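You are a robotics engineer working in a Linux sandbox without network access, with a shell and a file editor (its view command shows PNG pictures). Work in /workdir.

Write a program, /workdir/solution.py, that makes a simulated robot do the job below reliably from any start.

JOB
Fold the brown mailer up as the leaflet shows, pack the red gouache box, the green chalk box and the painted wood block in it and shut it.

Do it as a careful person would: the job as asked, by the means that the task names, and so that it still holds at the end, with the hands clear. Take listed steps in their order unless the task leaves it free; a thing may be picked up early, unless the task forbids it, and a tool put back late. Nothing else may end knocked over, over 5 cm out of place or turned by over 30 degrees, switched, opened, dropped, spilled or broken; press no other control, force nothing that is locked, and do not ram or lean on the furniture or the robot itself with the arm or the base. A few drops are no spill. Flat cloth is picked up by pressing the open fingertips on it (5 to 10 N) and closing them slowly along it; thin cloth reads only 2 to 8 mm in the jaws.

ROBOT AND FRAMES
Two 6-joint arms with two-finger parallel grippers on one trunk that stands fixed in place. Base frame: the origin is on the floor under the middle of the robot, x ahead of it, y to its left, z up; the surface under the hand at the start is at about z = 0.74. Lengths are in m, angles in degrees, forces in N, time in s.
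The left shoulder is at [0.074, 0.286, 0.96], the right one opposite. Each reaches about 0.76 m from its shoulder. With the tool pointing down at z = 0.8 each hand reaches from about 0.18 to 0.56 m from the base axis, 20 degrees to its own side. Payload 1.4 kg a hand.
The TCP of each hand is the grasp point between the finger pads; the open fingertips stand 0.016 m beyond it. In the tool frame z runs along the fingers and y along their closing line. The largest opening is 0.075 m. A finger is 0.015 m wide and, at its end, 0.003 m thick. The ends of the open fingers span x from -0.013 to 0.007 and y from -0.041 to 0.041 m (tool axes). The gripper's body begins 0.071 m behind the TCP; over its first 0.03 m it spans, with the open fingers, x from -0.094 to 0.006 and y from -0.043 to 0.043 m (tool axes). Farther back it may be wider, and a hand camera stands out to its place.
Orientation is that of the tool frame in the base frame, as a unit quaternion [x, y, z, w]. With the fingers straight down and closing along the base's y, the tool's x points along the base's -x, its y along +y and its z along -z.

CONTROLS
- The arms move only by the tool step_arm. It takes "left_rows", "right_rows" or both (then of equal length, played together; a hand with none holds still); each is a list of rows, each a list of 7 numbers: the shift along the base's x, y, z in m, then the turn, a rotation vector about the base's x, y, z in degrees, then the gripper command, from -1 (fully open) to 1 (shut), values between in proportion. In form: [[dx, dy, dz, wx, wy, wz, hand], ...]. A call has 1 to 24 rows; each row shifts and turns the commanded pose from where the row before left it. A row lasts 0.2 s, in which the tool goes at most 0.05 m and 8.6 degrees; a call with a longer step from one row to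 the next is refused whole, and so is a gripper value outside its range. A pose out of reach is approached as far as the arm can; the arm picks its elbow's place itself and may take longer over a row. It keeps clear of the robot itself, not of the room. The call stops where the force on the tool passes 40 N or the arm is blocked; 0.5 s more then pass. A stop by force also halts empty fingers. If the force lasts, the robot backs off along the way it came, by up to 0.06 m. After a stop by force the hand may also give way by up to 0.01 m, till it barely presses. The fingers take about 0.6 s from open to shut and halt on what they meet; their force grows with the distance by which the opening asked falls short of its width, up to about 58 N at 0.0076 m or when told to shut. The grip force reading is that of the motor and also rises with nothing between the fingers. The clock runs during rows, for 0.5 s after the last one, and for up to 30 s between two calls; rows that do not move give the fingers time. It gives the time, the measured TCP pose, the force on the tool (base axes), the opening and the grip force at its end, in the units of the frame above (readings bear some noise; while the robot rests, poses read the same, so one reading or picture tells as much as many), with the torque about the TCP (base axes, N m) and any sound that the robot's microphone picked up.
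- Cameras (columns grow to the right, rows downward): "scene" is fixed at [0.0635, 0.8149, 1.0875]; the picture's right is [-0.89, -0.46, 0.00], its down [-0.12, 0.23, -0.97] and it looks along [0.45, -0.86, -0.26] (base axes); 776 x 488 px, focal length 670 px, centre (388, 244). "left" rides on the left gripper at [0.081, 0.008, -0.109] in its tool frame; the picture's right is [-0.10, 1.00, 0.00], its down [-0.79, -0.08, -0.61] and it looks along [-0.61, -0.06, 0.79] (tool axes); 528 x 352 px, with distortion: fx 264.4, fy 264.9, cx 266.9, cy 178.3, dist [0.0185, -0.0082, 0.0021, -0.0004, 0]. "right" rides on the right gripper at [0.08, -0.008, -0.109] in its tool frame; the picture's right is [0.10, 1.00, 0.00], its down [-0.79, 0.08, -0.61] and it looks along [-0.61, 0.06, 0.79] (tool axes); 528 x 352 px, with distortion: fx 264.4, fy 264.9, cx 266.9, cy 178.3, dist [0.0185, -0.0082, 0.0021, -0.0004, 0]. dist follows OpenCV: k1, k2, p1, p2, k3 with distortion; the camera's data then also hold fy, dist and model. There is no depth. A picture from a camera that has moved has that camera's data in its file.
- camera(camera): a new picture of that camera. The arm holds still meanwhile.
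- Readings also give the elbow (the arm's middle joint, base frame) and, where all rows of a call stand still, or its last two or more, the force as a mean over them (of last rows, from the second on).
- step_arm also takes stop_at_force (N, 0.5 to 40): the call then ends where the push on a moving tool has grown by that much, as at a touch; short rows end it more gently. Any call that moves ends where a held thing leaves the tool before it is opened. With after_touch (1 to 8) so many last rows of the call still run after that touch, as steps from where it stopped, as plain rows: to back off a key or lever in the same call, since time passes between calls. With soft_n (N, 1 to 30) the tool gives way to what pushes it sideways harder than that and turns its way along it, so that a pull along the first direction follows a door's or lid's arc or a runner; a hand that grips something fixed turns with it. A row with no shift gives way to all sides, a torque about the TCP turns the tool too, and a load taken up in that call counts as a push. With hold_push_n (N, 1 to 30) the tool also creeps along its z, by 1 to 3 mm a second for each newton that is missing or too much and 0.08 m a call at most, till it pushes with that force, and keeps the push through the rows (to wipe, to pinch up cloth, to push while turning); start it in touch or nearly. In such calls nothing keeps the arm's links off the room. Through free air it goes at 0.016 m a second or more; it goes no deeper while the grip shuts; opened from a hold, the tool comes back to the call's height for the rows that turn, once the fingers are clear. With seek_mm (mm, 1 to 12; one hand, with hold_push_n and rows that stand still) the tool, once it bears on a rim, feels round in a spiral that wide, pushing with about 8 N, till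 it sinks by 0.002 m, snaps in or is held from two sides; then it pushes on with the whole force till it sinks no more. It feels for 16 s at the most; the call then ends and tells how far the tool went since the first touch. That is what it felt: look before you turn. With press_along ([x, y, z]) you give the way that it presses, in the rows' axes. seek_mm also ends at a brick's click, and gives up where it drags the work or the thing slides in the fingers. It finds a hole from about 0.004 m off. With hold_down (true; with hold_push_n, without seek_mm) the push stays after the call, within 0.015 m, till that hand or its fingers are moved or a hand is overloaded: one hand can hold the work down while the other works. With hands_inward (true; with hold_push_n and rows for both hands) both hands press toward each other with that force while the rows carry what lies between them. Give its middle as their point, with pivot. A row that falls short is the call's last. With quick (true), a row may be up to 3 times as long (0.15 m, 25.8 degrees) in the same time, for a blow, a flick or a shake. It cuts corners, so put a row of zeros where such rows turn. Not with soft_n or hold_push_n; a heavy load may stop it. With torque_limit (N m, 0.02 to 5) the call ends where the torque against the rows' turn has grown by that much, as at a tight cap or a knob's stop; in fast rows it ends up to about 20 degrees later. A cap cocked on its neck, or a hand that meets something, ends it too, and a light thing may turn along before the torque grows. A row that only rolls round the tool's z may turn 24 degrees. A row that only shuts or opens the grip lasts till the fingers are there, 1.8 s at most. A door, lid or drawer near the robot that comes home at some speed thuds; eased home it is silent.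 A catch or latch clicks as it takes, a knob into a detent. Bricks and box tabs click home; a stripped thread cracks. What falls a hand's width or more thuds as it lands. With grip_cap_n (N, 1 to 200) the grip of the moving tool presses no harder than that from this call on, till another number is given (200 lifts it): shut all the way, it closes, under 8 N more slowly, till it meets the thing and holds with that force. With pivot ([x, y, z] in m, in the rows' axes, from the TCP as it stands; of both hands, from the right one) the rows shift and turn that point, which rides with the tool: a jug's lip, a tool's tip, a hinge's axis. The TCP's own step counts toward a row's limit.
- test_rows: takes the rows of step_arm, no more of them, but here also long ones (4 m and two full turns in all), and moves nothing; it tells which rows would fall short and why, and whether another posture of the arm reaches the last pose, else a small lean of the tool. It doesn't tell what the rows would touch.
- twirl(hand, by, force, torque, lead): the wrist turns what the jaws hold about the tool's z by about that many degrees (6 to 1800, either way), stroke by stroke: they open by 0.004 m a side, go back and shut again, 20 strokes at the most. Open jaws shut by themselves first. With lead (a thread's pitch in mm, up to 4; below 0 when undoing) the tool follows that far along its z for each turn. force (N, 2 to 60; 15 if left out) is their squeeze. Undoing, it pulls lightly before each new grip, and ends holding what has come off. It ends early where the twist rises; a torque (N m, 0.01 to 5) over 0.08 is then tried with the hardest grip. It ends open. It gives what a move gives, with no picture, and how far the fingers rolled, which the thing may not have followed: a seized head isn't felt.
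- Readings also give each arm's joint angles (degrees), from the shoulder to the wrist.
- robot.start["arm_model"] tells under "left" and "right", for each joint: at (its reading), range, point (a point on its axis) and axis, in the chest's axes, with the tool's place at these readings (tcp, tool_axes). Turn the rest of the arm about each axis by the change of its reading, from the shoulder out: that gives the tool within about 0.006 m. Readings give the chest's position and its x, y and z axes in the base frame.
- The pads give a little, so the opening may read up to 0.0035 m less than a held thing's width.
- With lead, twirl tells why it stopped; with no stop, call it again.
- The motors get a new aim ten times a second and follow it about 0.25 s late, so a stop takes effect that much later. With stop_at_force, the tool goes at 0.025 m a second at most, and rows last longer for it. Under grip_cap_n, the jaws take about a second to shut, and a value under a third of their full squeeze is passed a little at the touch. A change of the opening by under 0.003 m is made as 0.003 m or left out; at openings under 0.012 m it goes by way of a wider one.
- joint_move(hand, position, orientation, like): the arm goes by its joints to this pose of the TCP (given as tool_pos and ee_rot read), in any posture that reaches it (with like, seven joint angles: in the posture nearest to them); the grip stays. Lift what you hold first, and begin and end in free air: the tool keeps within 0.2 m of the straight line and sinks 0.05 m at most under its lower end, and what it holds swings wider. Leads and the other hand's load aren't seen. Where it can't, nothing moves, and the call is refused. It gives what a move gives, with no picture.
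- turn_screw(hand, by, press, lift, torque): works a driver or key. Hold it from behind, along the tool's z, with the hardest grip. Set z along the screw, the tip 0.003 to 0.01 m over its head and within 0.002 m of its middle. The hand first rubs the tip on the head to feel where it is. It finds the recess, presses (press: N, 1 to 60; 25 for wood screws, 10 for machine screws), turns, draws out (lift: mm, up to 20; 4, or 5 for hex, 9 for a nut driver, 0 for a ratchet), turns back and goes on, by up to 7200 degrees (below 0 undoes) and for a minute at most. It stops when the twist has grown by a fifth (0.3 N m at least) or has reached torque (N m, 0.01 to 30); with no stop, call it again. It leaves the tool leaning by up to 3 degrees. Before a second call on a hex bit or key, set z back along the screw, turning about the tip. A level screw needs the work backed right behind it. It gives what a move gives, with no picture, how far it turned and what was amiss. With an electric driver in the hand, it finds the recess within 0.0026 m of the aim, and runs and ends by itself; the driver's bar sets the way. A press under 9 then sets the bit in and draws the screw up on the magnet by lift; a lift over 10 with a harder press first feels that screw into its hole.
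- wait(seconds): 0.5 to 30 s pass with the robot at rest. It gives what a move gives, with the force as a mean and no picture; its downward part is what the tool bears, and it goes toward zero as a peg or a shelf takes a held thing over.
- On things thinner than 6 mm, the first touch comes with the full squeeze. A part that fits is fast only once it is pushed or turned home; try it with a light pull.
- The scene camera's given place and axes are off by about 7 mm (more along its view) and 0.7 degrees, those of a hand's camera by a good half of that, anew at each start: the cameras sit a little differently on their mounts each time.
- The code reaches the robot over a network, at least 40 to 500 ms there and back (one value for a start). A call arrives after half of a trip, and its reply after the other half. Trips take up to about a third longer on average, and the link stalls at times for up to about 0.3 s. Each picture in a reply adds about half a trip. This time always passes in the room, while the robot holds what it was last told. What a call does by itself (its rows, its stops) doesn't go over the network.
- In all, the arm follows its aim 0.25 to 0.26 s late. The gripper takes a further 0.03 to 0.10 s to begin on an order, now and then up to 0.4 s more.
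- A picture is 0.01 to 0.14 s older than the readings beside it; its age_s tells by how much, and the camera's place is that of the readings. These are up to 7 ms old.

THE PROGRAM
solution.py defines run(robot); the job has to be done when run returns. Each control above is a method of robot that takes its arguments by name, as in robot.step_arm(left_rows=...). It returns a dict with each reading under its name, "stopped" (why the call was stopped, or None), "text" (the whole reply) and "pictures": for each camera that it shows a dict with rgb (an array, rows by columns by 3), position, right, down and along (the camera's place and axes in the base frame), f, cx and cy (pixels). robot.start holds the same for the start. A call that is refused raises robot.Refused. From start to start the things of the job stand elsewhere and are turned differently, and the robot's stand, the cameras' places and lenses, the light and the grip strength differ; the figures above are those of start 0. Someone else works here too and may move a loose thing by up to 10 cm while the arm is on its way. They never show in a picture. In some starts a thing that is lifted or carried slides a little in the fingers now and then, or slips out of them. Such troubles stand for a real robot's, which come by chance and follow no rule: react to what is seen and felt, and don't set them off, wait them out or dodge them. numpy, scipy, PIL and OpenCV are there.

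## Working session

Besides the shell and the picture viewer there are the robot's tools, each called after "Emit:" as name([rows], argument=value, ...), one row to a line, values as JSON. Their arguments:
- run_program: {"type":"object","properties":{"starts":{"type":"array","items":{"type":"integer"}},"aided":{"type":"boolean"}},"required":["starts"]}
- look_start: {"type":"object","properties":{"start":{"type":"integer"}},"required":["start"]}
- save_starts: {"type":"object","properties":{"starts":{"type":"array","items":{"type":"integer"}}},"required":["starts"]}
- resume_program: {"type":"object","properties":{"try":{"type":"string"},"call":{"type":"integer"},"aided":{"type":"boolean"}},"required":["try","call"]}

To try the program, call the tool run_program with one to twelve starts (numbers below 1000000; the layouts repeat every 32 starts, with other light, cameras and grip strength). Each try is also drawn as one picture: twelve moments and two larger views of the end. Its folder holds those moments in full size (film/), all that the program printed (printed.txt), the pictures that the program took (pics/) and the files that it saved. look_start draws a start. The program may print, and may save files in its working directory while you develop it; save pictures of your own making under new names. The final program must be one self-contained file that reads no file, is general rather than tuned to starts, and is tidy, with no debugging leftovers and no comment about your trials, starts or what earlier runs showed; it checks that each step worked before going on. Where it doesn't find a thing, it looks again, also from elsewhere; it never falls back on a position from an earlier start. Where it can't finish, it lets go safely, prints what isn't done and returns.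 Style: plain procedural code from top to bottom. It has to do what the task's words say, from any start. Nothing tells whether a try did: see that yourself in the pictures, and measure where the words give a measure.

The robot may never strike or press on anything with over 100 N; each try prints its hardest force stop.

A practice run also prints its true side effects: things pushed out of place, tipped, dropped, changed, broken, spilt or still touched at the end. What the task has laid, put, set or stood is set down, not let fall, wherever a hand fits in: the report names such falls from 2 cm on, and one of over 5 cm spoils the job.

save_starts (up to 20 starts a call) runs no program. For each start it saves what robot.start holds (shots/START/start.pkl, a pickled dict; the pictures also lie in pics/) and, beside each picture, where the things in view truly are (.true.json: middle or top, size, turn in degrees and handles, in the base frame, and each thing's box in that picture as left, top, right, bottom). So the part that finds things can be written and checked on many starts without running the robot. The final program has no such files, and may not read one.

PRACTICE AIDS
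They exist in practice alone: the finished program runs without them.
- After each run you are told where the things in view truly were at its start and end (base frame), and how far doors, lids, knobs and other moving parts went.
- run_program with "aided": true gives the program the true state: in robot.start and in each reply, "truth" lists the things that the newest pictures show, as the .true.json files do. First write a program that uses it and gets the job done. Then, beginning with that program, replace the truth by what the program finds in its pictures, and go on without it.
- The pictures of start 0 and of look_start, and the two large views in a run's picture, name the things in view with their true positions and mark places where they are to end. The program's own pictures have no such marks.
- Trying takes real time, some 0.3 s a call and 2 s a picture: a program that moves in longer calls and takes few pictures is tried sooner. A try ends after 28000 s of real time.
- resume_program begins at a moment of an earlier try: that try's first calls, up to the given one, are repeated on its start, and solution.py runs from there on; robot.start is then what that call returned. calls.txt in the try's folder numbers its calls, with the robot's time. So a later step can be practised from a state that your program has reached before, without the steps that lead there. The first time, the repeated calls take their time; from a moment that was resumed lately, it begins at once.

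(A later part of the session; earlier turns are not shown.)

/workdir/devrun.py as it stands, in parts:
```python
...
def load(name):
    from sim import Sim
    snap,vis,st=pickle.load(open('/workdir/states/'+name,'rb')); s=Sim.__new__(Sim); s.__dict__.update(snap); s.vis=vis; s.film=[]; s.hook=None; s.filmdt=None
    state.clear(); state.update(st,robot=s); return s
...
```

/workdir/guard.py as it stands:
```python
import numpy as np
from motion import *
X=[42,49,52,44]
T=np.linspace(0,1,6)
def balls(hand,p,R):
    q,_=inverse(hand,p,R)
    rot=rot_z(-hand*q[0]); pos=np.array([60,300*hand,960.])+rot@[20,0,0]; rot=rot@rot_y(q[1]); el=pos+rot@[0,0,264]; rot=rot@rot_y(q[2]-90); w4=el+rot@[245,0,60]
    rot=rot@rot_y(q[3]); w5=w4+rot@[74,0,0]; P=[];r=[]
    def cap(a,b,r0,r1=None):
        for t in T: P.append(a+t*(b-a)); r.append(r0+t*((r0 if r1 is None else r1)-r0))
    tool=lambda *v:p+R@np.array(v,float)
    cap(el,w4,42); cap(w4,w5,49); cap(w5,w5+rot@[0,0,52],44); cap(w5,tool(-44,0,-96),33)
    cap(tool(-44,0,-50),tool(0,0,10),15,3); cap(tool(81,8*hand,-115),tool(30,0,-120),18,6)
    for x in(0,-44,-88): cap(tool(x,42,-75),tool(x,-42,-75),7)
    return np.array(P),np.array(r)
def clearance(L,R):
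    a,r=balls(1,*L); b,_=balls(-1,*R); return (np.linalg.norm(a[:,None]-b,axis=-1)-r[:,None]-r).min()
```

```bash
cd /workdir && cat sim.py
```

```text
"""Home-made stand-in for the robot and the mailer, for designing motions."""
import numpy as np, mujoco, cv2, json, pickle, copy
from scipy.spatial import ConvexHull
from scipy.spatial.transform import Rotation as Rot
import guard
from dev import fk, ik, jac, Rz, R0
H=('left','right'); DT=0.001
def mirror(P): return [(-u,v) for u,v in P[::-1]]
def rect(u0,u1,v0,v1): return [(u0,v0),(u1,v0),(u1,v1),(u0,v1)]
# name: parent, pivot(u,v), axis, outline, hinge length
PAN={'base':(None,(0,0),None,rect(-90.7,90.7,-56.5,56.5),0),
 'front wall':('base',(0,-56.5),(-1,0,0),rect(-87.4,87.4,-125,-56.5),175),
 'back wall':('base',(0,56.5),(1,0,0),rect(-87.4,87.4,56.5,125.7),175),
 'lid':('back wall',(0,125.7),(1,0,0),rect(-79.7,79.7,125.7,235.3),160),
 'tuck flap':('lid',(0,235.3),(1,0,0),[(-76,235.3),(76,235.3),(76,282),(71,294),(59,299),(-59,299),(-71,294),(-76,282)],152)}
for sd,s in(('right',1),('left',-1)):
    f=(lambda P:P) if s>0 else mirror; ax=(0,-s,0)
    ear=[(87.4,60),(139,60),(141.5,62),(141.5,107),(118,122.5),(87.4,122.5)]
    PAN[sd+' back ear']=('back wall',(87.4*s,91.7),ax,f(ear),63)
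    PAN[sd+' front ear']=('front wall',(87.4*s,-91.7),ax,f([(u,-v) for u,v in ear[::-1]]),63)
    PAN[sd+' outer wall']=('base',(90.7*s,0),ax,f(rect(90.7,159.8,-57.5,57.5)),113)
    PAN[sd+' wall top']=(sd+' outer wall',(159.8*s,0),ax,f(rect(159.8,166.7,-52,52)),104)
    PAN[sd+' inner wall']=(sd+' wall top',(166.7*s,0),ax,f([(166.7,-52),(233,-51),(233,51),(166.7,52)]),104)
    PAN[sd+' lid wing']=('lid',(79.7*s,179),ax,f([(79.7,128),(100,131),(120,143),(135,160),(143,176),(143,208),(79.7,231)]),103)
ITEMS={'red gouache box':((78,46,17),(150,30,40)),'green chalk box':((72,42,16),(15,80,55)),'painted wood block':((66,50,16),(150,195,215))}
def fpiece(levels,s):
    return np.array([(x,s*y,z) for z,x0,y0,y1 in levels for x in(x0,6) for y in(y0,y1)])/1000
FING=[[(16,-5,0,2.2),(0,-24,0,4.8),(-10,-34,0,6.5)],[(-10,-34,0,6.5),(-20,-44,.3,10),(-34,-64,1,17)],[(-34,-64,1,17),(-46,-97,2,22),(-55,-97,2,24)],[(-55,-50,2,24),(-70,-50,2,24)]]
def box(c,h): return np.array([(c[0]+a*h[0],c[1]+b*h[1],c[2]+d*h[2]) for a in(-1,1) for b in(-1,1) for d in(-1,1)],float)
def cyl(a,b,r,n=8):
    a=np.array(a,float);b=np.array(b,float);d=(b-a)/np.linalg.norm(b-a);e=np.cross(d,[.3,.5,.8]);e/=np.linalg.norm(e);f=np.cross(d,e)
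    return np.array([p+r*(e*np.cos(t)+f*np.sin(t)) for p in(a,b) for t in np.arange(n)*2*np.pi/n])
def faces(V):
    h=ConvexHull(V); out={}
    for eq,s in zip(h.equations,h.simplices): out.setdefault(tuple(np.round(eq,4)),set()).update(s)
    F=[]
    for eq,ix in out.items():
        n=np.array(eq[:3]); P=V[list(ix)]; c=P.mean(0); e=P[0]-c; f=np.cross(n,e); F.append((n,P[np.argsort(np.arctan2((P-c)@f,(P-c)@e))]))
    return F
S=lambda x:' '.join('%.6g'%v for v in np.ravel(x))
CAMS={'left':([.081,.008,-.109],[[-.0995,.995,0],[-.7885,-.0789,-.6099],[-.6069,-.0607,.7925]]),'right':([.08,-.008,-.109],[[.0995,.995,0],[-.7885,.0789,-.6099],[-.6069,.0607,.7925]])}
class Refused(Exception): pass
class Sim:
    Refused=Refused
    def __init__(s,start=15,mailer=None,err=0,seed=0,mu=1.0,kc=.48,keep=0.6,edge=None,items=None,aided=True,render=True,fric=1.0):
        rng=s.rng=np.random.default_rng(seed); st=pickle.load(open(f'/workdir/shots/{start}/start.pkl','rb')); T={}
        for c in('scene','left','right'):
            for t in json.load(open(f'/workdir/shots/{start}/pics/000_{c}.true.json'))['things']: T[t['name']]=t
        mx,my,yaw=mailer or (*T['brown mailer']['centre'][:2],T['brown mailer']['yaw'])
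        for n,(x,y,w) in zip(ITEMS,items or []): T[n]=dict(centre=[x,y],yaw=w)
        s.edge=edge or EDGE.get(start,mx-0.19); s.keep=keep; s.kc=kc; s.aided=aided; s.render=render; s.vis=[]; A=[]
        def geom(body,V,col,fr=0.5,mass=None,ct=1,ca=1,pr=0,name=''):
            n=len(A); A.append(f'<mesh name="m{n}" vertex="{S(V)}"/>'); s.vis.append((body,faces(np.array(V)),col,np.array(V)))
            return f'<geom name="{name}#{n}" type="mesh" mesh="m{n}" friction="{fr} .005 .0001" priority="{pr}" contype="{ct}" conaffinity="{ca}" mass="{mass or 0}"/>'
        W=f'<geom name="table" type="box" pos="{s.edge+.5} 0 .69" size=".5 .9 .05" friction=".6 .005 .0001" priority="1"/>'; s.vis.append(('world',faces(box((s.edge+.5,0,.72),(.5,.9,.02))),(133,149,138),None))
        W+=geom('world',box((.045,0,.8615),(.105,.5,.0315)),(55,55,60),name='platform')
        lx=s.edge+.5; W+=geom('world',np.array([(lx+a,y,z) for y in(-.2,.2) for a,z in((0,.74),(.004,.74),(.17,1.02),(.174,1.02))]),(235,235,228),name='leaflet')
        I=lambda m,p=(0,0,0),i=1e-3:f'<inertial pos="{S(p)}" mass="{m}" diaginertia="{i} {i} {i}"/>'
        s.fr={}
        for h in H:
            g=1 if h=='right' else -1; ct=2 if g>0 else 4; kw=dict(ct=ct,ca=7-ct)
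            fl=np.radians([.3,1.45,1.0,1.7,1.5,1.8])*[80,80,80,10,10,10]*fric*(1+err*rng.uniform(-.2,.2,6)); s.fr[h]=fl
            J=lambda j,ax:f'<joint name="{h}{j}" axis="{S(ax)}" armature="{.032 if j<3 else .003}" damping="{5 if j<3 else 1.2}" frictionloss="{fl[j]}" solreffriction=".004 1" solimpfriction=".99 .999 .001" stiffness="{80 if j<3 else 10}" ref="{90 if j in(2,4) else 0}"/>'
            B=lambda n,p:f'<body name="{h}{n}" pos="{S(p)}" gravcomp="1">'
            W+=B(0,(.06,-.3*g,.96))+J(0,(0,0,g))+I(.3)+geom(h+'0',cyl((0,0,-.065),(0,0,.03),.04),(50,50,52),ct=0,ca=0)
            W+=B(1,(.02,0,0))+J(1,(0,1,0))+I(1.47,(0,0,.13),.01)+geom(h+'1',cyl((0,0,0),(0,0,.28),.035),(215,215,215),name=h+' upper',ct=0,ca=0)
            W+=B(2,(0,0,.264))+J(2,(0,1,0))+I(.98,(.12,0,.05),.006)+geom(h+'2',cyl((0,0,.05),(.245,0,.06),.032),(215,215,215),name=h+' fore',**kw)
            W+=B(3,(.245,0,.06))+J(3,(0,1,0))+I(.47,(.05,0,.04))+geom(h+'3',cyl((0,-.035,0),(0,.035,0),.032),(50,50,52),name=h+' wrist',**kw)+geom(h+'3',cyl((.074,0,.03),(.074,0,.095),.031),(50,50,52),name=h+' motor',**kw)
            W+=B(4,(.074,0,0))+J(4,(0,0,-g))+I(.4,(.01,0,0))+geom(h+'4',cyl((-.025,0,0),(.04,0,0),.029),(50,50,52),name=h+' wrist',**kw)
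            W+=B(5,(0,0,0))+J(5,(g,0,0))+I(.55,(.07,0,0))
            t=h+'tool'; W+=f'<body name="{t}" pos=".1663 0 -.044" xyaxes="0 0 -1 0 1 0" gravcomp="1">'
            W+=geom(t,box((-.044,0,-.078),(.05,.043,.007)),(50,50,52),name=h+' body',**kw)+geom(t,cyl((-.044,0,-.085),(-.044,0,-.128),.029),(50,50,52),name=h+' body',**kw)+geom(t,box((-.083,0,-.097),(.01,.012,.013)),(50,50,52),name=h+' body',**kw)
            n0=len(s.vis); W+=geom(t,cyl((-.02,0,-.122),(.08,-.008*g,-.122),.005,4),(50,50,52),name=h+' stalk',**kw)+geom(t,box((.089,-.008*g,-.12),(.014,.014,.014)),(50,50,52),name=h+' camera',**kw)
            s.__dict__.setdefault('own',{})[h]=(n0,n0+1)
            for k in(1,-1):
                W+=f'<body name="{h}f{k}" gravcomp="1"><joint name="{h}f{k}" type="slide" axis="0 {k} 0" armature=".3" damping="150"/>'+I(.07,(-.03,0,-.04),1e-4)+''.join(geom(f'{h}f{k}',fpiece(L,k),(45,45,48),fr=mu,pr=1,name=f'{h} finger{k}.{i}',**kw) for i,L in enumerate(FING))+'</body>'
            W+='</body>'*7
        def panel(n):
            par,pv,ax,P,L=PAN[n]; P=np.array(P,float); V=np.array([(*(p-pv),z) for p in P for z in(-1.5,1.5)])/1000; m=ConvexHull(P).volume*.45e-6
            if par: o=f'<body name="{n}" pos="{S((np.array(pv)-PAN[par][1])/1000)} 0"><joint name="{n}" axis="{S(ax)}" stiffness="{kc*L/1000}" damping="{L*2e-5}" armature="4e-5" frictionloss=".01" solreffriction=".004 1" solimpfriction=".9999 .9999 .001" range="{-2 if n=='lid' else -140} 178"/>'
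            else: o=f'<body name="base" pos="{mx} {my} .7415" euler="0 0 {yaw}"><freejoint/>'
            return o+geom(n,V,(195,160,118),fr=.7,mass=m,name=n)+''.join(panel(c) for c in PAN if PAN[c][0]==n)+'</body>'
        W+=panel('base')
        for n,(sz,col) in ITEMS.items():
            t=T[n]; W+=f'<body name="{n}" pos="{S(t["centre"][:2])} {.74+sz[2]/2000}" euler="0 0 {t["yaw"]}"><freejoint/>'+geom(n,box((0,0,0),np.array(sz)/2000),col,mass=.05,name=n)+'</body>'
        X=''.join(f'<exclude body1="{a}" body2="{b}"/>' for sd in H for a,b in[(sd+' outer wall',sd+' inner wall'),('back wall',sd+' lid wing'),(sd+' back ear',sd+' lid wing'),(sd+' back ear','lid'),(sd+' back ear',sd+' front ear')])
        E=''.join(f'<joint joint1="{h}f1" joint2="{h}f-1" solref=".003 1" solimp=".99 .999 .001"/>' for h in H)
        s.m=m=mujoco.MjModel.from_xml_string(f'<mujoco><option timestep="{DT}" integrator="implicitfast" cone="elliptic" impratio="20" noslip_iterations="2"><flag multiccd="enable"/></option><default><geom solref=".003 1" solimp=".97 .995 .0005"/></default><asset>{"".join(A)}</asset><worldbody>{W}</worldbody><contact>{X}</contact><equality>{E}</equality></mujoco>')
        s.d=d=mujoco.MjData(m); s.qa={h:[m.joint(f'{h}{j}').qposadr[0] for j in range(6)] for h in H}
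        s.fa={h:[(m.joint(f'{h}f{k}').qposadr[0],m.joint(f'{h}f{k}').dofadr[0]) for k in(1,-1)] for h in H}
        s.cr=[n for n in PAN if n!='base']; s.ca=np.array([m.joint(n).qposadr[0] for n in s.cr]); s.cd=np.array([m.joint(n).dofadr[0] for n in s.cr]); s.cj=np.array([m.joint(n).id for n in s.cr])
        s.off={}; s.mount={}; s.cmd={}; s.g={}; s.gs={}; s.qc={}
        for h in H:
            s.cmd[h]=(np.array(st[h+'_tool_pos']),Rot.from_quat(st[h+'_ee_rot']).as_matrix()); q=ik(h,*s.cmd[h])[0]; s.qc[h]=q
            o=rng.normal(0,2.3,6)*[.6,.5,.7,1.2,1,1.2]; J=jac(h,ik(h,np.array([.36,.1 if h=='left' else -.1,.78]),np.diag([-1.,1,-1]))[0])[:3,:3]; Jf=jac(h,ik(h,np.array([.36,.1 if h=='left' else -.1,.78]),np.diag([-1.,1,-1]))[0])[:3]
            o[:3]-=np.degrees(np.linalg.solve(J,Jf@np.radians(o)-rng.normal(0,.003,3))); s.off[h]=o*err
            s.mount[h]=(err*rng.normal(0,.0023,3),Rot.from_rotvec(err*rng.normal(0,.25,3),degrees=True).as_matrix())
            d.qpos[s.qa[h]]=m.qpos_spring[s.qa[h]]=np.radians(q+s.off[h]); s.g[h]=-1; s.gs[h]=.075
            for a,_ in s.fa[h]: d.qpos[a]=.0375
        s.scene={k:v for k,v in st['pictures']['scene'].items() if k!='rgb'}; s.mount['scene']=(err*rng.normal(0,.004,3),Rot.from_rotvec(err*rng.normal(0,.4,3),degrees=True).as_matrix())
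        s.lock={h:False for h in H}; s.sounds=[]; s.t=0; s.queue=[]; s.film=[]; s.filmdt=None; s.touch={}; s.peak=0; s.cap={h:58 for h in H}; s.F={h:np.zeros(3) for h in H}; s.ncalls=0; s.amin=np.zeros(len(s.cr)); s.amax=np.zeros(len(s.cr)); s.hook=None
        s.gname=[m.geom(i).name.split('#')[0] for i in range(m.ngeom)]
        mujoco.mj_forward(m,d); s.run(.1); s.t=0; s.start=s.reply(); s.start['pictures']={c:s.picture(c) for c in('scene',)+H} if render else {}
    def ang(s): return dict(zip(s.cr,np.degrees(s.d.qpos[s.ca])))
    def run(s,T,target=None):
        m,d=s.m,s.d; n=int(round(T/.005)); q0=dict(s.qc); f6=np.zeros(6)
        for i in range(n):
            if target: s.qc={h:q0[h]+(target[h]-q0[h])*(i+1)/n for h in H}
            s.queue.append((dict(s.qc),dict(s.g))); qc,g=s.queue[0] if len(s.queue)<30 else s.queue.pop(0)
            for h in H:
                m.qpos_spring[s.qa[h]]=np.radians(qc[h]+s.off[h]); want=.0375*(1-g[h]) if g[h]<1 else -.008
                s.gs[h]+=np.clip(want-s.gs[h],-.000625,.000625); gap=sum(d.qpos[a] for a,_ in s.fa[h])
                f=np.clip(7600*(s.gs[h]-gap),-s.cap[h],58)+(20000*-gap if gap<0 else 0)
                for _,a in s.fa[h]: d.qfrc_applied[a]=f
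            th=d.qpos[s.ca]; r=getattr(s,'rest',0*th); s.amin=np.minimum(s.amin,th); s.amax=np.maximum(s.amax,th); y=np.radians(13); mx=np.maximum(s.amax,-s.amin)
            sg=np.sign(th); A=np.abs(th); r=r*sg; slow=np.maximum(0,s.keep/.6*.57*A-.16); fast=np.maximum(0,s.keep/.6*.46*A-.147)
            r=np.where((slow>r)&(A>y),r+(slow-r)*.005/3.5,r); r=np.where(A>y,np.maximum(r,fast),r)*sg
            back=np.radians(31); r=np.where(r>0,np.minimum(r,np.maximum(th+back,0)),np.maximum(r,np.minimum(th-back,0))); m.qpos_spring[s.ca]=r
            M=s.kc*np.array([PAN[c][4]*(1.35 if 'top' in c else 1) for c in s.cr])/1000
            k=.84*M*np.interp(mx,[.5,1.2],[1.12,1])/np.maximum(.28,.531*mx+.147); s.rest=r; kf=.16*M/.02
            s.anchor=np.clip(getattr(s,'anchor',th),th-.02,th+.02); m.jnt_stiffness[s.cj]=k+kf; m.qpos_spring[s.ca]=(k*r+kf*s.anchor)/(k+kf); m.dof_frictionloss[s.cd]=0
            for h in H:
                i0,i1,i2=[s.cr.index(h+x) for x in(' outer wall',' wall top',' inner wall')]; a=th[[i0,i1,i2]]
                tip=-69.1*np.cos(a[0])-6.9*np.cos(a[0]+a[1])-67*np.cos(a.sum()); z=69.1*np.sin(a[0])+6.9*np.sin(a[0]+a[1])+67*np.sin(a.sum())
                if not s.lock[h] and a.sum()>4.3 and tip<10.5 and z<5 and a[1]>1.25:
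                    s.lock[h]=True; s.sounds.append('click')
                if s.lock[h]: m.qpos_spring[s.ca[[i0,i1,i2]]]=np.pi/2; m.jnt_stiffness[s.cj[[i0,i1,i2]]]=3; m.dof_damping[s.cd[[i0,i1,i2]]]=.02
            mujoco.mj_step(m,d,5); s.t+=.005
            if i%4==0:
                F={h:np.zeros(3) for h in H}
                for k in range(d.ncon):
                    c=d.contact[k]; a,b=s.gname[c.geom1],s.gname[c.geom2]
                    ra,rb=[x.split()[-1].startswith(('finger','body','camera','stalk','wrist','motor','fore')) for x in(a,b)]
                    if ra or rb or 'leaflet' in(a,b) or 'platform' in(a,b):
                        mujoco.mj_contactForce(m,d,k,f6); f=c.frame.reshape(3,3).T@f6[:3]
                        if ra: F[a.split()[0]]-=f
                        if rb: F[b.split()[0]]+=f
                        key=(a,b) if ra else (b,a); s.touch[key]=max(s.touch.get(key,0),f6[0])
                s.F=F; s.peak=max(s.peak,*[np.linalg.norm(f) for f in F.values()])
            if s.filmdt and s.t>=len(s.film)*s.filmdt+s.film0: s.film.append((s.t,d.xpos.copy(),d.xmat.copy(),s.ang()))
    def record(s,dt): s.film=[]; s.filmdt=dt; s.film0=s.t
    def q(s,h): return np.degrees(s.d.qpos[s.qa[h]])-s.off[h]
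    def gap(s,h): return max(0,sum(s.d.qpos[a] for a,_ in s.fa[h]))
    def truth(s):
        out=[]
        for n,b in[('brown mailer','base')]+[(n,n) for n in ITEMS]:
            b=s.d.body(b); R=b.xmat.reshape(3,3); out.append(dict(name=n,centre=b.xpos.tolist(),yaw=round(float(np.degrees(np.arctan2(R[1,0],R[0,0]))),1),tilt=round(float(np.degrees(np.arccos(min(1,R[2,2]))))),size=list(np.array(ITEMS.get(n,[(181,113,3)])[0])/1000)))
        return out+[dict(name='brown mailer '+n,now=round(float(a),1)) for n,a in s.ang().items()]
    def reply(s,stopped=None,note=''):
        r=dict(stopped=stopped,time=round(s.t,1),pictures={},text='time: %.1f'%s.t+note+(''.join('\nsound: '+x for x in s.sounds))); s.sounds=[]
        for h in H:
            q=s.q(h); p,R=fk(h,q); r.update({h+'_tool_pos':np.round(p,4).tolist(),h+'_ee_rot':np.round(Rot.from_matrix(R).as_quat(),3).tolist(),h+'_contact_force':np.round(s.F[h],1).tolist(),h+'_finger_gap':round(s.gap(h),4),h+'_gripper_force':round(max(0,-s.d.qfrc_applied[s.fa[h][0][1]]),1),h+'_joint angles':np.round(np.insert(q,2,0),1).tolist()})
        if s.aided: r['truth']=s.truth()
        s.ncalls+=1
        if s.hook: s.hook(s)
        return r
    def step_arm(s,left_rows=None,right_rows=None,grip_cap_n=None,stop_at_force=None):
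        rows={h:v for h,v in zip(H,(left_rows,right_rows)) if v}; n=len(next(iter(rows.values()))); assert 1<=n<=24 and all(len(v)==n for v in rows.values())
        for h,v in rows.items():
            if grip_cap_n: s.cap[h]=min(58,grip_cap_n)
            for x in v:
                if np.linalg.norm(x[:3])>.05 or np.linalg.norm(x[3:6])>8.6 or abs(x[6])>1: raise Refused('row too long')
        s.run(.1); note=''
        for i in range(n):
            tg=dict(s.qc)
            for h,v in rows.items():
                x=v[i]; c=(s.cmd[h][0]+x[:3],Rot.from_rotvec(x[3:6],degrees=True).as_matrix()@s.cmd[h][1]); q,mg=ik(h,*c)
                if mg<0: note+=f'\n{h} hand out of reach, approached as far as the arm can: row {i+1} {q}'; continue
                s.cmd[h]=c; tg[h]=q; s.g[h]=x[6]
            s.clear=min(getattr(s,'clear',999),guard.clearance(*[(1000*s.cmd[h][0],s.cmd[h][1]) for h in H]))
            s.run(.2,tg)
            if note: break
        s.run(.5); return s.reply(note=note)
    def wait(s,seconds): s.run(seconds); return s.reply()
    def camera(s,camera):
        s.run(.1); r=dict(stopped=None,text='taken',pictures={camera:s.picture(camera) if s.render else None}); s.ncalls+=1
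        if s.aided: r['truth']=s.truth()
        return r
    def picture(s,c):
        dp,dR=s.mount[c]
        if c=='scene':
            cam=dict(s.scene); A=dR@np.array([cam['right'],cam['down'],cam['along']]).T; p=cam['position']+dp; size=(776,488); skip=()
        else:
            pc,Ac=map(np.array,CAMS[c]); p,R=fk(c,s.q(c)); A=R@Ac.T
            cam=dict(position=p+R@pc,right=A[:,0],down=A[:,1],along=A[:,2],f=264.4,fy=264.4,cx=266.9,cy=178.3,dist=np.zeros(5),age_s=.03)
            p,R=fk(c,s.q(c)+s.off[c]); p=p+R@(pc+dp); A=R@dR@Ac.T; size=(528,352); skip=s.own[c]
        im=s.draw(p,A,cam['f']*2,(cam['cx']*2+.5,cam['cy']*2+.5),(size[0]*2,size[1]*2),skip=skip)
        im=cv2.GaussianBlur(cv2.resize(im,size,interpolation=cv2.INTER_AREA),(0,0),.6)+s.rng.normal(0,2.5,(size[1],size[0],3))
        cam['rgb']=np.clip(im,0,255).astype('u1'); return cam
    def draw(s,p,A,f,c,size,xs=None,skip=(),outline=False):
        xp,xm=xs or (s.d.xpos,s.d.xmat); im=np.full((size[1],size[0],3),(170,165,160),'f4'); Z=np.zeros((size[1],size[0]),'f4'); light=np.array([-.35,.45,.82])
        X=((np.arange(size[0])-c[0])/f).astype('f4'); Y=((np.arange(size[1])-c[1])/f).astype('f4')
        for k,(b,F,col,_) in enumerate(s.vis):
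            if k in skip: continue
            i=s.m.body(b).id; R=xm[i].reshape(3,3); Rc=A.T@R; t=A.T@(xp[i]-p)
            for n,P in F:
                Q=P@Rc.T+t; nc=Rc@n; dd=nc@Q[0]
                if dd>-1e-6 or Q[:,2].max()<.02: continue
                if Q[:,2].min()<.02:
                    L=[]
                    for a,e in zip(Q,np.roll(Q,-1,0)):
                        if a[2]>=.02: L.append(a)
                        if (a[2]>=.02)!=(e[2]>=.02): L.append(a+(e-a)*(.02-a[2])/(e[2]-a[2]))
                    Q=np.array(L)
                g=Q[:,:2]/Q[:,2:]*f+c; x0,y0=np.maximum(np.floor(g.min(0)).astype(int),0); x1,y1=np.minimum(np.ceil(g.max(0)).astype(int)+1,size)
                if x1<=x0 or y1<=y0: continue
                mk=np.zeros((y1-y0,x1-x0),'u1'); pts=np.round((g-(x0,y0))*16).astype('i4'); cv2.fillConvexPoly(mk,pts,1,shift=4)
                if outline: cv2.polylines(mk,[pts],True,2,shift=4)
                w=np.minimum((nc[0]*X[None,x0:x1]+nc[1]*Y[y0:y1,None]+nc[2])/dd,1/Q[:,2].min()); ok=(mk>0)&(w>Z[y0:y1,x0:x1]); Z[y0:y1,x0:x1][ok]=w[ok]
                sh=.55+.2*(R@n)[2]+.3*max(0,(R@n)@light); sh*=.45 if b in PAN and abs(n[2])<.5 else 1
                cc=np.array(col)*sh*(2.2 if outline and col[0]<60 and b not in ITEMS else 1)
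                if outline and b.startswith('left') and b not in PAN: cc=cc*(.8,.9,1.35)
                im[y0:y1,x0:x1][ok]=cc
                if outline: im[y0:y1,x0:x1][ok&(mk==2)]=cc*.6
        return im
    def view(s,az=200,el=30,dist=.6,at=None,size=(400,320),xs=None):
        at=(xs[0] if xs else s.d.xpos)[s.m.body('base').id]+[0,0,.06] if at is None else np.array(at); a,e=np.radians([az,el]); z=-np.array([np.cos(a)*np.cos(e),np.sin(a)*np.cos(e),np.sin(e)]); x=np.cross(z,[0,0,1]); x/=np.linalg.norm(x)
        return np.clip(s.draw(at-z*dist,np.c_[x,np.cross(z,x),z],size[0]*1.45,(size[0]/2,size[1]/2),size,xs,skip=(1,),outline=True),0,255).astype('u1')[...,::-1].copy()
    def sheet(s,name='v/f.png',n=12,cols=4,t0=None,t1=None,**kw):
        F=[f for f in s.film if (t0 is None or f[0]>=t0) and (t1 is None or f[0]<=t1)]; ims=[]
        for i in np.linspace(0,len(F)-1,n).round().astype(int):
            t,xp,xm,a=F[i]; im=s.view(xs=(xp,xm),**kw); cv2.putText(im,'%.1f'%t,(4,16),0,.55,(0,0,255),2); ims.append(im)
        cv2.imwrite('/workdir/'+name,np.vstack([np.hstack(ims[i:i+cols]) for i in range(0,n,cols)]))
    def touched(s,least=.05):
        t=s.touch; s.touch={}; p=s.peak; s.peak=0; return 'peak %.0f '%p+'; '.join(f'{a}|{b} {f:.1f}' for (a,b),f in t.items() if f>least)
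    def snapshot(s): return copy.deepcopy({k:v for k,v in s.__dict__.items() if k not in('vis','film','hook')})
    def restore(s,snap): s.__dict__.update(copy.deepcopy(snap))
EDGE={0:.28,1:.25,4:.16,6:.15,9:.29,11:.14,13:.2,17:.19,20:.245,22:.3,27:.25,29:.12,15:.235}
```

```bash
cd /workdir && cat devrun.py && cat t1.py && echo ---- && cat t2.py && echo ---- && cat t3.py && echo --- && cat dry.py && cat solution.py && cat last && cat sheet.py
```

```text
"""dev wrapper for the real simulator (and the stand-in)"""
import os,time,pickle,traceback,numpy as np
np.set_printoptions(precision=1,suppress=True,linewidth=200)
import steps
from steps import *
SH={'front wall':'F','back wall':'B','lid':'Lid','tuck flap':'T','left ':'l','right ':'r','front ear':'fe','back ear':'be','outer wall':'O','wall top':'t','inner wall':'I','lid wing':'W'}
def short(n):
    n=n[13:]
    for a,b in SH.items():
        if n==a or (a not in('lid',) and a in n): n=n.replace(a,b)
    return n
def truth(): return state['reply'].get('truth') or []
def true_of(name):
    for t in truth():
        if t['name']==name: return np.array([t['centre'][0]*1000,t['centre'][1]*1000,t['yaw']])
def box_truth(): return true_of('brown mailer')
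def true_folds():
    o={}
    for t in truth():
        n=t['name'][13:]
        if 'now' in t and t['name'].startswith('brown mailer '):
            s=1 if n.startswith('right') else -1 if n.startswith('left') else 0; n=n.split(' ',1)[1] if s else n
            n={'front wall':'front','back wall':'back','tuck flap':'tuck','outer wall':'outer','wall top':'top','inner wall':'inner','lid wing':'wing'}.get(n,n); o[(n,s) if s else n]=t['now']
    return o
LAST={}
def note(tag,hand=None):
    o='%3d %3.0f %-6s'%(state['robot'].ncalls,state['reply']['time'],tag); Rb=rot_z(wrap(state['box'][2],90)) if 'box' in state else np.eye(3); I=lambda v:'('+','.join('%d'%round(x) for x in v)+')'
    for h in ([hand] if hand in(1,-1) else list(HANDS) if hand==2 else []):
        p,R=read_tip(h); a=state[h]['aim']; m=np.array([1,h,1])
        o+=' %s e%s w%.0f F%s g%.0f'%(HANDS[h][0],I((p-a['at'])@Rb*m),np.linalg.norm(turn_vector(R@a['rot'].T)),I(reading(h,'contact_force')@Rb*m),read_gap(h))
    for t in truth():
        if 'now' in t and abs(t['now']-LAST.get(t['name'],0))>1.5: o+=' %s=%d'%(short(t['name']),round(t['now'])); LAST[t['name']]=t['now']
    b=box_truth()
    if b is not None and 'box' in state:
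        d=b-state['box']; d[2]=wrap(d[2])
        if np.abs(d-LAST.get('box',0)).max()>1: o+=' box'+I(d); LAST['box']=d
    for t in truth():
        if t['name']=='brown mailer' and t.get('tilt'): o+=' tilt%d'%t['tilt']
    if state.get('margin',99)<6: o+=' margin%d'%state['margin']
    state['margin']=99; r=state['robot']
    o+=' '.join(getattr(r,'heard',[])); r.heard=[]
    if type(r).__name__=='Sim':
        if getattr(r,'clear',999)<45: o+=' CLEAR%d'%r.clear
        r.clear=999; t=r.touch; r.touch={}; g={}
        for (a,b),f in t.items():
            if f>.3 and (hand not in(1,-1) or a.startswith(HANDS[hand]) or 'finger' not in a or b not in('base',)):
                k=a[0]+a.split()[-1].replace('finger','f').split('.')[0]+'|'+(short(' '*13+b) if 'finger' not in b else b); g[k]=max(g.get(k,0),f)
        o+='  {'+' '.join('%s %.0f'%x for x in g.items())+'}'
    print(o,flush=True)
steps.note=note
class Proxy:
    def __init__(s,r,n): s.r=r; s.ncalls=n; s.heard=[]; s.Refused=r.Refused; s.start=r.start
    def call(s,name,**kw):
        o=getattr(s.r,name)(**kw); s.ncalls+=1
        s.heard+=[' ['+l[:70]+']' for l in o['text'].split('\n') if 'sound' in l.lower() or 'heard' in l or 'microphone' in l]; return o
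    def step_arm(s,**k): return s.call('step_arm',**k)
    def camera(s,**k): return s.call('camera',**k)
    def wait(s,**k): return s.call('wait',**k)
    def joint_move(s,**k): return s.call('joint_move',**k)
def begin(robot,resume=None):
    state.clear(); LAST.clear()
    if resume:
        n,st=pickle.load(open('/workdir/runs/%s/%s.pkl'%resume,'rb')); state.update(st,robot=Proxy(robot,n))
        if 'truth' in robot.start: state['reply']['truth']=robot.start['truth']
    else:
        state.update(robot=robot if type(robot).__name__=='Sim' else Proxy(robot,0),reply=robot.start)
        for h in HANDS:
            if robot.start['pictures']: start_arm(h)
            else: state[h]=dict(offsets=np.zeros(6),shift=np.zeros(3)); start_from_readings(h)
def mark(name):
    pickle.dump((state['robot'].ncalls,{k:v for k,v in state.items() if k!='robot'}),open(name+'.pkl','wb')); print('MARK',name,'call',state['robot'].ncalls,'real %.0f'%(time.time()-T0[0]))
T0=[0]
def guarded(robot,f,resume=None):
    T0[0]=time.time(); begin(robot,resume)
    try: f()
    except Exception: print(traceback.format_exc()[-900:]); mark('failed')
    finally: print('\n'*3000)
def snap(hand=None):
    return state['robot'].camera(camera=HANDS.get(hand,'scene'))
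# stand-in
def local(s,exact=True):
    begin(s)
    if exact:
        for h in HANDS: state[h]['offsets']=s.off[HANDS[h]].copy(); start_from_readings(h)
        state['box']=box_truth()
def save(name):
    s=state['robot']; pickle.dump((s.snapshot(),s.vis,{k:v for k,v in state.items() if k!='robot'}),open('/workdir/states/'+name,'wb'))
def load(name):
    from sim import Sim
    snap,vis,st=pickle.load(open('/workdir/states/'+name,'rb')); s=Sim.__new__(Sim); s.__dict__.update(snap); s.vis=vis; s.film=[]; s.hook=None; s.filmdt=None
    state.clear(); state.update(st,robot=s); return s
FAR=[(.33,-.45,0),(.5,-.45,0),(.45,.52,0)]
def look(loose,name=None):
    pics=look_at_box(loose); T=true_folds(); note('look')
    print('      agree',state['agree'],' '.join('%s %.0f/%s'%(k if isinstance(k,str) else k[0]+'%+d'%k[1],state['folds'][k],'%.0f'%T[k] if k in T else '?') for k in loose))
    if name: pickle.dump((pics,T,box_truth(),{k:v for k,v in state.items() if k not in('robot','dev')}),open(name+'.pics','wb'))
def known():
    state['folds'].update(true_folds())
def preset(folds,box=(.4,0,-90),**kw):
    """stand-in with creases already set: name -> (largest angle, angle now)"""
    from sim import Sim
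    import mujoco
    s=Sim(15,mailer=box,items=kw.pop('items',FAR),render=kw.pop('render',False),**kw)
    for h in HANDS: pass
    local(s); move_both({h:[key(h,-40,230,150,20,20)] for h in HANDS})
    for n,(mx,now) in folds.items():
        for c in [c for c in s.cr if c==n or c.split(' ',1)[-1]==n]:
            i=s.cr.index(c); s.amax[i]=np.radians(mx); s.d.qpos[s.ca[i]]=np.radians(now); s.rest[i]=np.radians(now*.84); s.anchor[i]=np.radians(now)+.02
    mujoco.mj_forward(s.m,s.d); pause(.5); state['box']=box_truth(); state['folds']=true_folds(); note('preset'); return s
WALLS={'front wall':(160,89),'back wall':(162,90),'tuck flap':(70,10)}
EARS=dict(WALLS,**{'front ear':(160,85),'back ear':(145,82)})
def full(tag='full',cams=(None,1,-1)):
    T={}
    for c in cams:
        for t in snap(c).get('truth') or []: T[t['name']]=t
    state['reply']['truth']=list(T.values()); LAST.clear(); note(tag)
from devrun import *
from sim import Sim
s=Sim(15,mailer=(.40,-.05,0),items=FAR,render=False); local(s)
try:
    s.record(.5); back_wall(1); save('back'); front_wall(-1); save('front'); turn_box(1); save('turned')
except Trouble as e: print(e)
s.sheet(az=175,el=15,dist=.8,at=(.4,.03,.86),t0=38,n=16)
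----
from devrun import *
s=preset(WALLS); s.record(.4); t0=s.t
try: ears(1)
except Trouble as e: print(e)
----
from devrun import *
s=preset(EARS); s.record(.2); t0=s.t
try:
    lift_side(1); t0=s.t; iron_side(1); roll_side(1)
except Trouble as e: print(e)
s.sheet(name='v/f3.png',az=180,el=4,dist=.4,at=(.4,.12,.81),n=16,t0=t0+5,t1=s.t-4)
---
"""run solution.py on the stand-in through the same wrapper"""
import sys,os,runpy,io,contextlib; sys.path.insert(0,'/workdir')
from sim import Sim
class W:
    def __init__(s,r): s.r=r
    def __getattr__(s,n): return getattr(s.r,n)
os.makedirs('/tmp/dry',exist_ok=True); os.chdir('/tmp/dry'); b=io.StringIO()
with contextlib.redirect_stdout(b): runpy.run_path('/workdir/solution.py')['run'](W(Sim(int(sys.argv[1]),err=1)))
print(b.getvalue().strip())
import sys; sys.path.insert(0,'/workdir')
from devrun import *
def go():
    iron_side(1,13); roll_side(1); full()
    mark('left')
    move(-1,*rise(-1,110))
    lift_side(-1); iron_side(-1,18); roll_side(-1); full(); mark('right')
def run(robot): guarded(robot,go,('034_start15','lifted'))
#!/bin/bash
d=$(ls -d /workdir/runs/* | sort | tail -1); echo $d; grep -v '^\s*$' $d/printed.txt | cut -c1-${1:-260}
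import sys,glob,cv2,numpy as np
d=sorted(glob.glob('/workdir/runs/*'))[-1] if len(sys.argv)<2 or sys.argv[1]=='-' else glob.glob('/workdir/runs/'+sys.argv[1]+'*')[0]
fs=[f for f in sorted(glob.glob(d+'/pics/*.png')) if '/000_' not in f]
if len(sys.argv)>2: fs=[f for f in fs if any(k in f.split('/')[-1] for k in sys.argv[2:])]
ims=[]
for f in fs:
    im=cv2.imread(f)
    im=cv2.resize(im,(528,352),interpolation=cv2.INTER_AREA) if im.shape[1]!=528 else im
    cv2.putText(im,f.split('/')[-1][:-4],(4,16),0,0.55,(0,255,255),2); ims.append(im)
n=min(3,len(ims))
while len(ims)%n: ims.append(0*ims[0])
cv2.imwrite('/workdir/v/s.png',np.vstack([np.hstack(ims[i:i+n]) for i in range(0,len(ims),n)]))
```

View /workdir/start0/pics/000_scene.png

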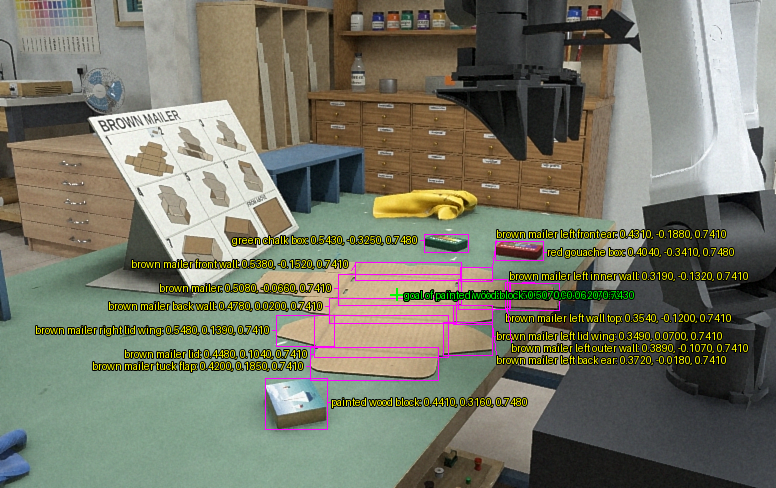

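```bash
cd /workdir && ls runs | tail -30; ls v; cat runs/037_start15/printed.txt | grep -v '^\s*$' | cut -c1-200; ls runs/037_start15 runs/037_start15/film; cat shots/15/pics/000_right.true.json | python3 -c "
import json,sys
d=json.load(sys.stdin)
for k,v in d.items():
    if k!='things': print(k,v)
for t in d['things']: print(t)
" | cut -c1-330
```

```text
013_start15
014_start15
015_start15
016_start0
016_start15
016_start23
017_start15
018_start15
019_start15
019_start24
019_start30
020_start12
020_start15
021_start15
022_start15
023_start15
024_start15
025_start15
026_start15
027_start15
028_start15
029_start15
030_start15
031_start15
032_start15
033_start15
034_start15
035_start15
036_start15
037_start15
a.png
all.png
f.png
f0.png
f1.png
f3.png
leaf.png
p.png
rect.png
s.png
160 357 in     l e(-3,0,1) w1 F(0,1,3) g0 lI=68 rfe=84 F=76 lt=14 lfe=85 rbe=80 lO=63 lbe=82 B=80 box(-1,-4,0)
161 359 flat   l e(0,-1,2) w1 F(-2,1,2) g0 lI=92 lO=66
162 361 5      l e(1,-1,-2) w2 F(-4,4,9) g0 lI=96 lO=69
163 363 12     l e(2,1,0) w3 F(-4,8,21) g0
164 366 free   l e(9,3,-2) w2 F(-2,-1,0) g0 lI=53 lt=4 lO=34
165 370 in     l e(1,-2,1) w1 F(-3,2,1) g48 lI=60 lO=89 lfe=89 lbe=89 B=78
166 371 70     l e(3,-2,3) w1 F(-2,1,1) g51 lt=9 lI=78
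167 372 100    l e(3,-2,3) w1 F(-2,2,2) g51 lI=98 lt=12 lO=91 lfe=93 lbe=93
168 374 140    l e(3,-1,4) w1 F(-2,2,1) g40 lI=123 lfe=90 lbe=90
169 375 150    l e(5,0,11) w1 F(0,0,14) g28 lI=127 lt=23
170 377 shut   l e(5,-4,14) w1 F(-2,1,14) g23 lI=123 lt=34
171 379 58     l e(4,-1,13) w1 F(-1,2,12) g14 lt=45
172 381 free   l e(-1,-1,1) w1 F(-1,1,-2) g27 lI=72 lt=20 lfe=85 lO=51 lbe=82
175 381 full   rfe=84 lI=72 F=78 rbe=80 lt=20 lfe=85 B=78 lO=51 lbe=82 box(-1,-4,0)
MARK left call 175 real 159
177 386 hold   l e(-2,-1,-3) w1 F(0,2,18) g0 lO=45 lI=91 lt=24 box(2,-4,-2)
179 394 top    r e(5,-30,-9) w7 F(-1,1,-3) g60
182 405 top    r e(-2,5,-4) w1 F(-2,4,3) g60 rI=49 rt=19
183 407 set    r e(-1,3,-2) w1 F(2,-1,0) g60 rI=21 rt=5
185 415 in     r e(-3,4,-3) w1 F(2,1,2) g0 rI=32 rt=12 rfe=88 rO=86 rbe=88 B=77
186 417 flat   r e(-1,2,4) w1 F(-2,2,4) g0 rI=50 rt=26 rfe=106 rO=94 rbe=105
187 418 5      r e(-1,3,-2) w2 F(-2,4,7) g0 rI=54 rt=37
188 420 12     r e(-3,1,-3) w4 F(-1,5,23) g0 rI=25 rt=67 rfe=118 rbe=112
189 423 free   r e(10,2,0) w2 F(-2,-1,0) g0 rt=34 rO=52 rfe=84
190 427 in     r e(1,2,0) w1 F(-3,2,2) g48 rt=40 rI=30 rfe=88 rO=85 rbe=88
191 428 70     r e(3,-1,4) w2 F(-2,2,1) g51 rt=50 rI=37 rO=89 rbe=90
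192 430 100    r e(3,-2,3) w1 F(-3,1,1) g51 rt=59 rI=52 rO=90 rfe=95 rbe=96
193 431 140    r e(3,-2,7) w2 F(-2,2,4) g40 rI=79 rt=57 rbe=94
194 432 150    r e(5,0,13) w1 F(-2,-1,15) g27 rI=102 rt=50 rfe=93
195 434 shut   r e(4,-4,17) w1 F(-2,1,18) g22 rI=112 rt=47 rfe=89 rbe=89
196 436 58     r e(4,0,16) w1 F(-2,1,15) g10 rI=125 rt=51
197 438 free   r e(3,-5,2) w2 F(0,0,-1) g26 rI=66 rt=35 rfe=85 rbe=81 rO=52
200 438 full   lfe=85 F=78 rI=66 lO=45 rt=35 lbe=82 lI=91 rfe=85 B=77 rO=52 rbe=80 lt=24 box(2,-4,-2)
MARK right call 200 real 447
runs/037_start15:
calls.txt
film
film.png
left.pkl
pics
printed.txt
right.pkl
solution.py

runs/037_start15/film:
00_348s.png
01_370s.png
02_370s.png
03_381s.png
04_381s.png
05_405s.png
06_405s.png
07_427s.png
08_427s.png
09_438s.png
10_438s.png
11_438s.png
time_s 0.0
{'name': 'brown mailer', 'centre': [0.4, -0.052, 0.741], 'size': [0.181, 0.113, 0.003], 'yaw': -86.0, 'tilt': 0, 'foot_top_z': [0.74, 0.743]}
{'name': 'red gouache box', 'centre': [0.382, -0.353, 0.748], 'size': [0.078, 0.046, 0.017], 'yaw': -162.0, 'tilt': 0, 'foot_top_z': [0.74, 0.757], 'box': [426, 96, 478, 159]}
{'name': 'brown mailer inside', 'top': [0.404, -0.051, 0.743], 'size': [0.137, 0.086], 'yaw': -86.0}
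{'name': 'green chalk box', 'centre': [0.55, -0.374, 0.748], 'size': [0.072, 0.042, 0.016], 'yaw': -155.0, 'tilt': 0, 'foot_top_z': [0.74, 0.756], 'box': [386, 192, 409, 218]}
{'name': 'painted wood block', 'centre': [0.47, 0.342, 0.748], 'size': [0.066, 0.05, 0.016], 'yaw': 14.0, 'tilt': 0, 'foot_top_z': [0.74, 0.756]}
{'name': 'brown mailer left front ear', 'centre': [0.303, 0.055, 0.741], 'handles': [[0.305, 0.074, 0.741]], 'moves': 'turns', 'axis': [1.0, 0.07, 0.0], 'pivot': [0.302, 0.029, 0.741], 'now': -0.0, 'shut_open': [90.0, 0.0]}
{'name': 'brown mailer left outer wall', 'centre': [0.391, 0.074, 0.741], 'moves': 'turns', 'axis': [1.0, 0.07, 0.0], 'pivot': [0.394, 0.039, 0.741], 'now': -0.0, 'shut_open': [90.0, 0.0]}
{'name': 'brown mailer left wall top', 'centre': [0.389, 0.111, 0.741], 'moves': 'turns', 'axis': [1.0, 0.07, 0.0], 'pivot': [0.389, 0.108, 0.741], 'now': 0.0, 'shut_open': [90.0, 0.0]}
{'name': 'brown mailer left inner wall', 'centre': [0.386, 0.149, 0.741], 'handles': [[0.384, 0.175, 0.741]], 'moves': 'turns', 'axis': [1.0, 0.07, 0.0], 'pivot': [0.389, 0.115, 0.741], 'now': 0.0, 'shut_open': [90.0, 0.0]}
{'name': 'brown mailer front wall', 'centre': [0.309, -0.058, 0.741], 'moves': 'turns', 'axis': [-0.07, 1.0, 0.0], 'pivot': [0.343, -0.055, 0.741], 'now': 0.0, 'shut_open': [90.0, 0.0]}
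{'name': 'brown mailer left back ear', 'centre': [0.482, 0.067, 0.741], 'handles': [[0.476, 0.086, 0.741]], 'moves': 'turns', 'axis': [1.0, 0.07, 0.0], 'pivot': [0.485, 0.042, 0.741], 'now': 0.0, 'shut_open': [90.0, 0.0]}
{'name': 'brown mailer right front ear', 'centre': [0.318, -0.17, 0.741], 'handles': [[0.323, -0.189, 0.741]], 'moves': 'turns', 'axis': [-1.0, -0.07, 0.0], 'pivot': [0.314, -0.145, 0.741], 'now': -0.0, 'shut_open': [90.0, 0.0]}
{'name': 'brown mailer back wall', 'centre': [0.491, -0.045, 0.741], 'moves': 'turns', 'axis': [0.07, -1.0, 0.0], 'pivot': [0.456, -0.048, 0.741], 'now': -0.0, 'shut_open': [90.0, 0.0]}
{'name': 'brown mailer right outer wall', 'centre': [0.408, -0.177, 0.741], 'moves': 'turns', 'axis': [-1.0, -0.07, 0.0], 'pivot': [0.406, -0.142, 0.741], 'now': -0.0, 'shut_open': [90.0, 0.0], 'box': [520, 161, 534, 177]}
{'name': 'brown mailer left lid wing', 'centre': [0.573, 0.065, 0.741], 'handles': [[0.582, 0.092, 0.741]], 'moves': 'turns', 'axis': [1.0, 0.07, 0.0], 'pivot': [0.573, 0.04, 0.741], 'now': 0.0, 'shut_open': [90.0, 0.0]}
{'name': 'brown mailer right wall top', 'centre': [0.411, -0.215, 0.741], 'moves': 'turns', 'axis': [-1.0, -0.07, 0.0], 'pivot': [0.411, -0.211, 0.741], 'now': 0.0, 'shut_open': [90.0, 0.0], 'box': [518, 154, 534, 175]}
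```

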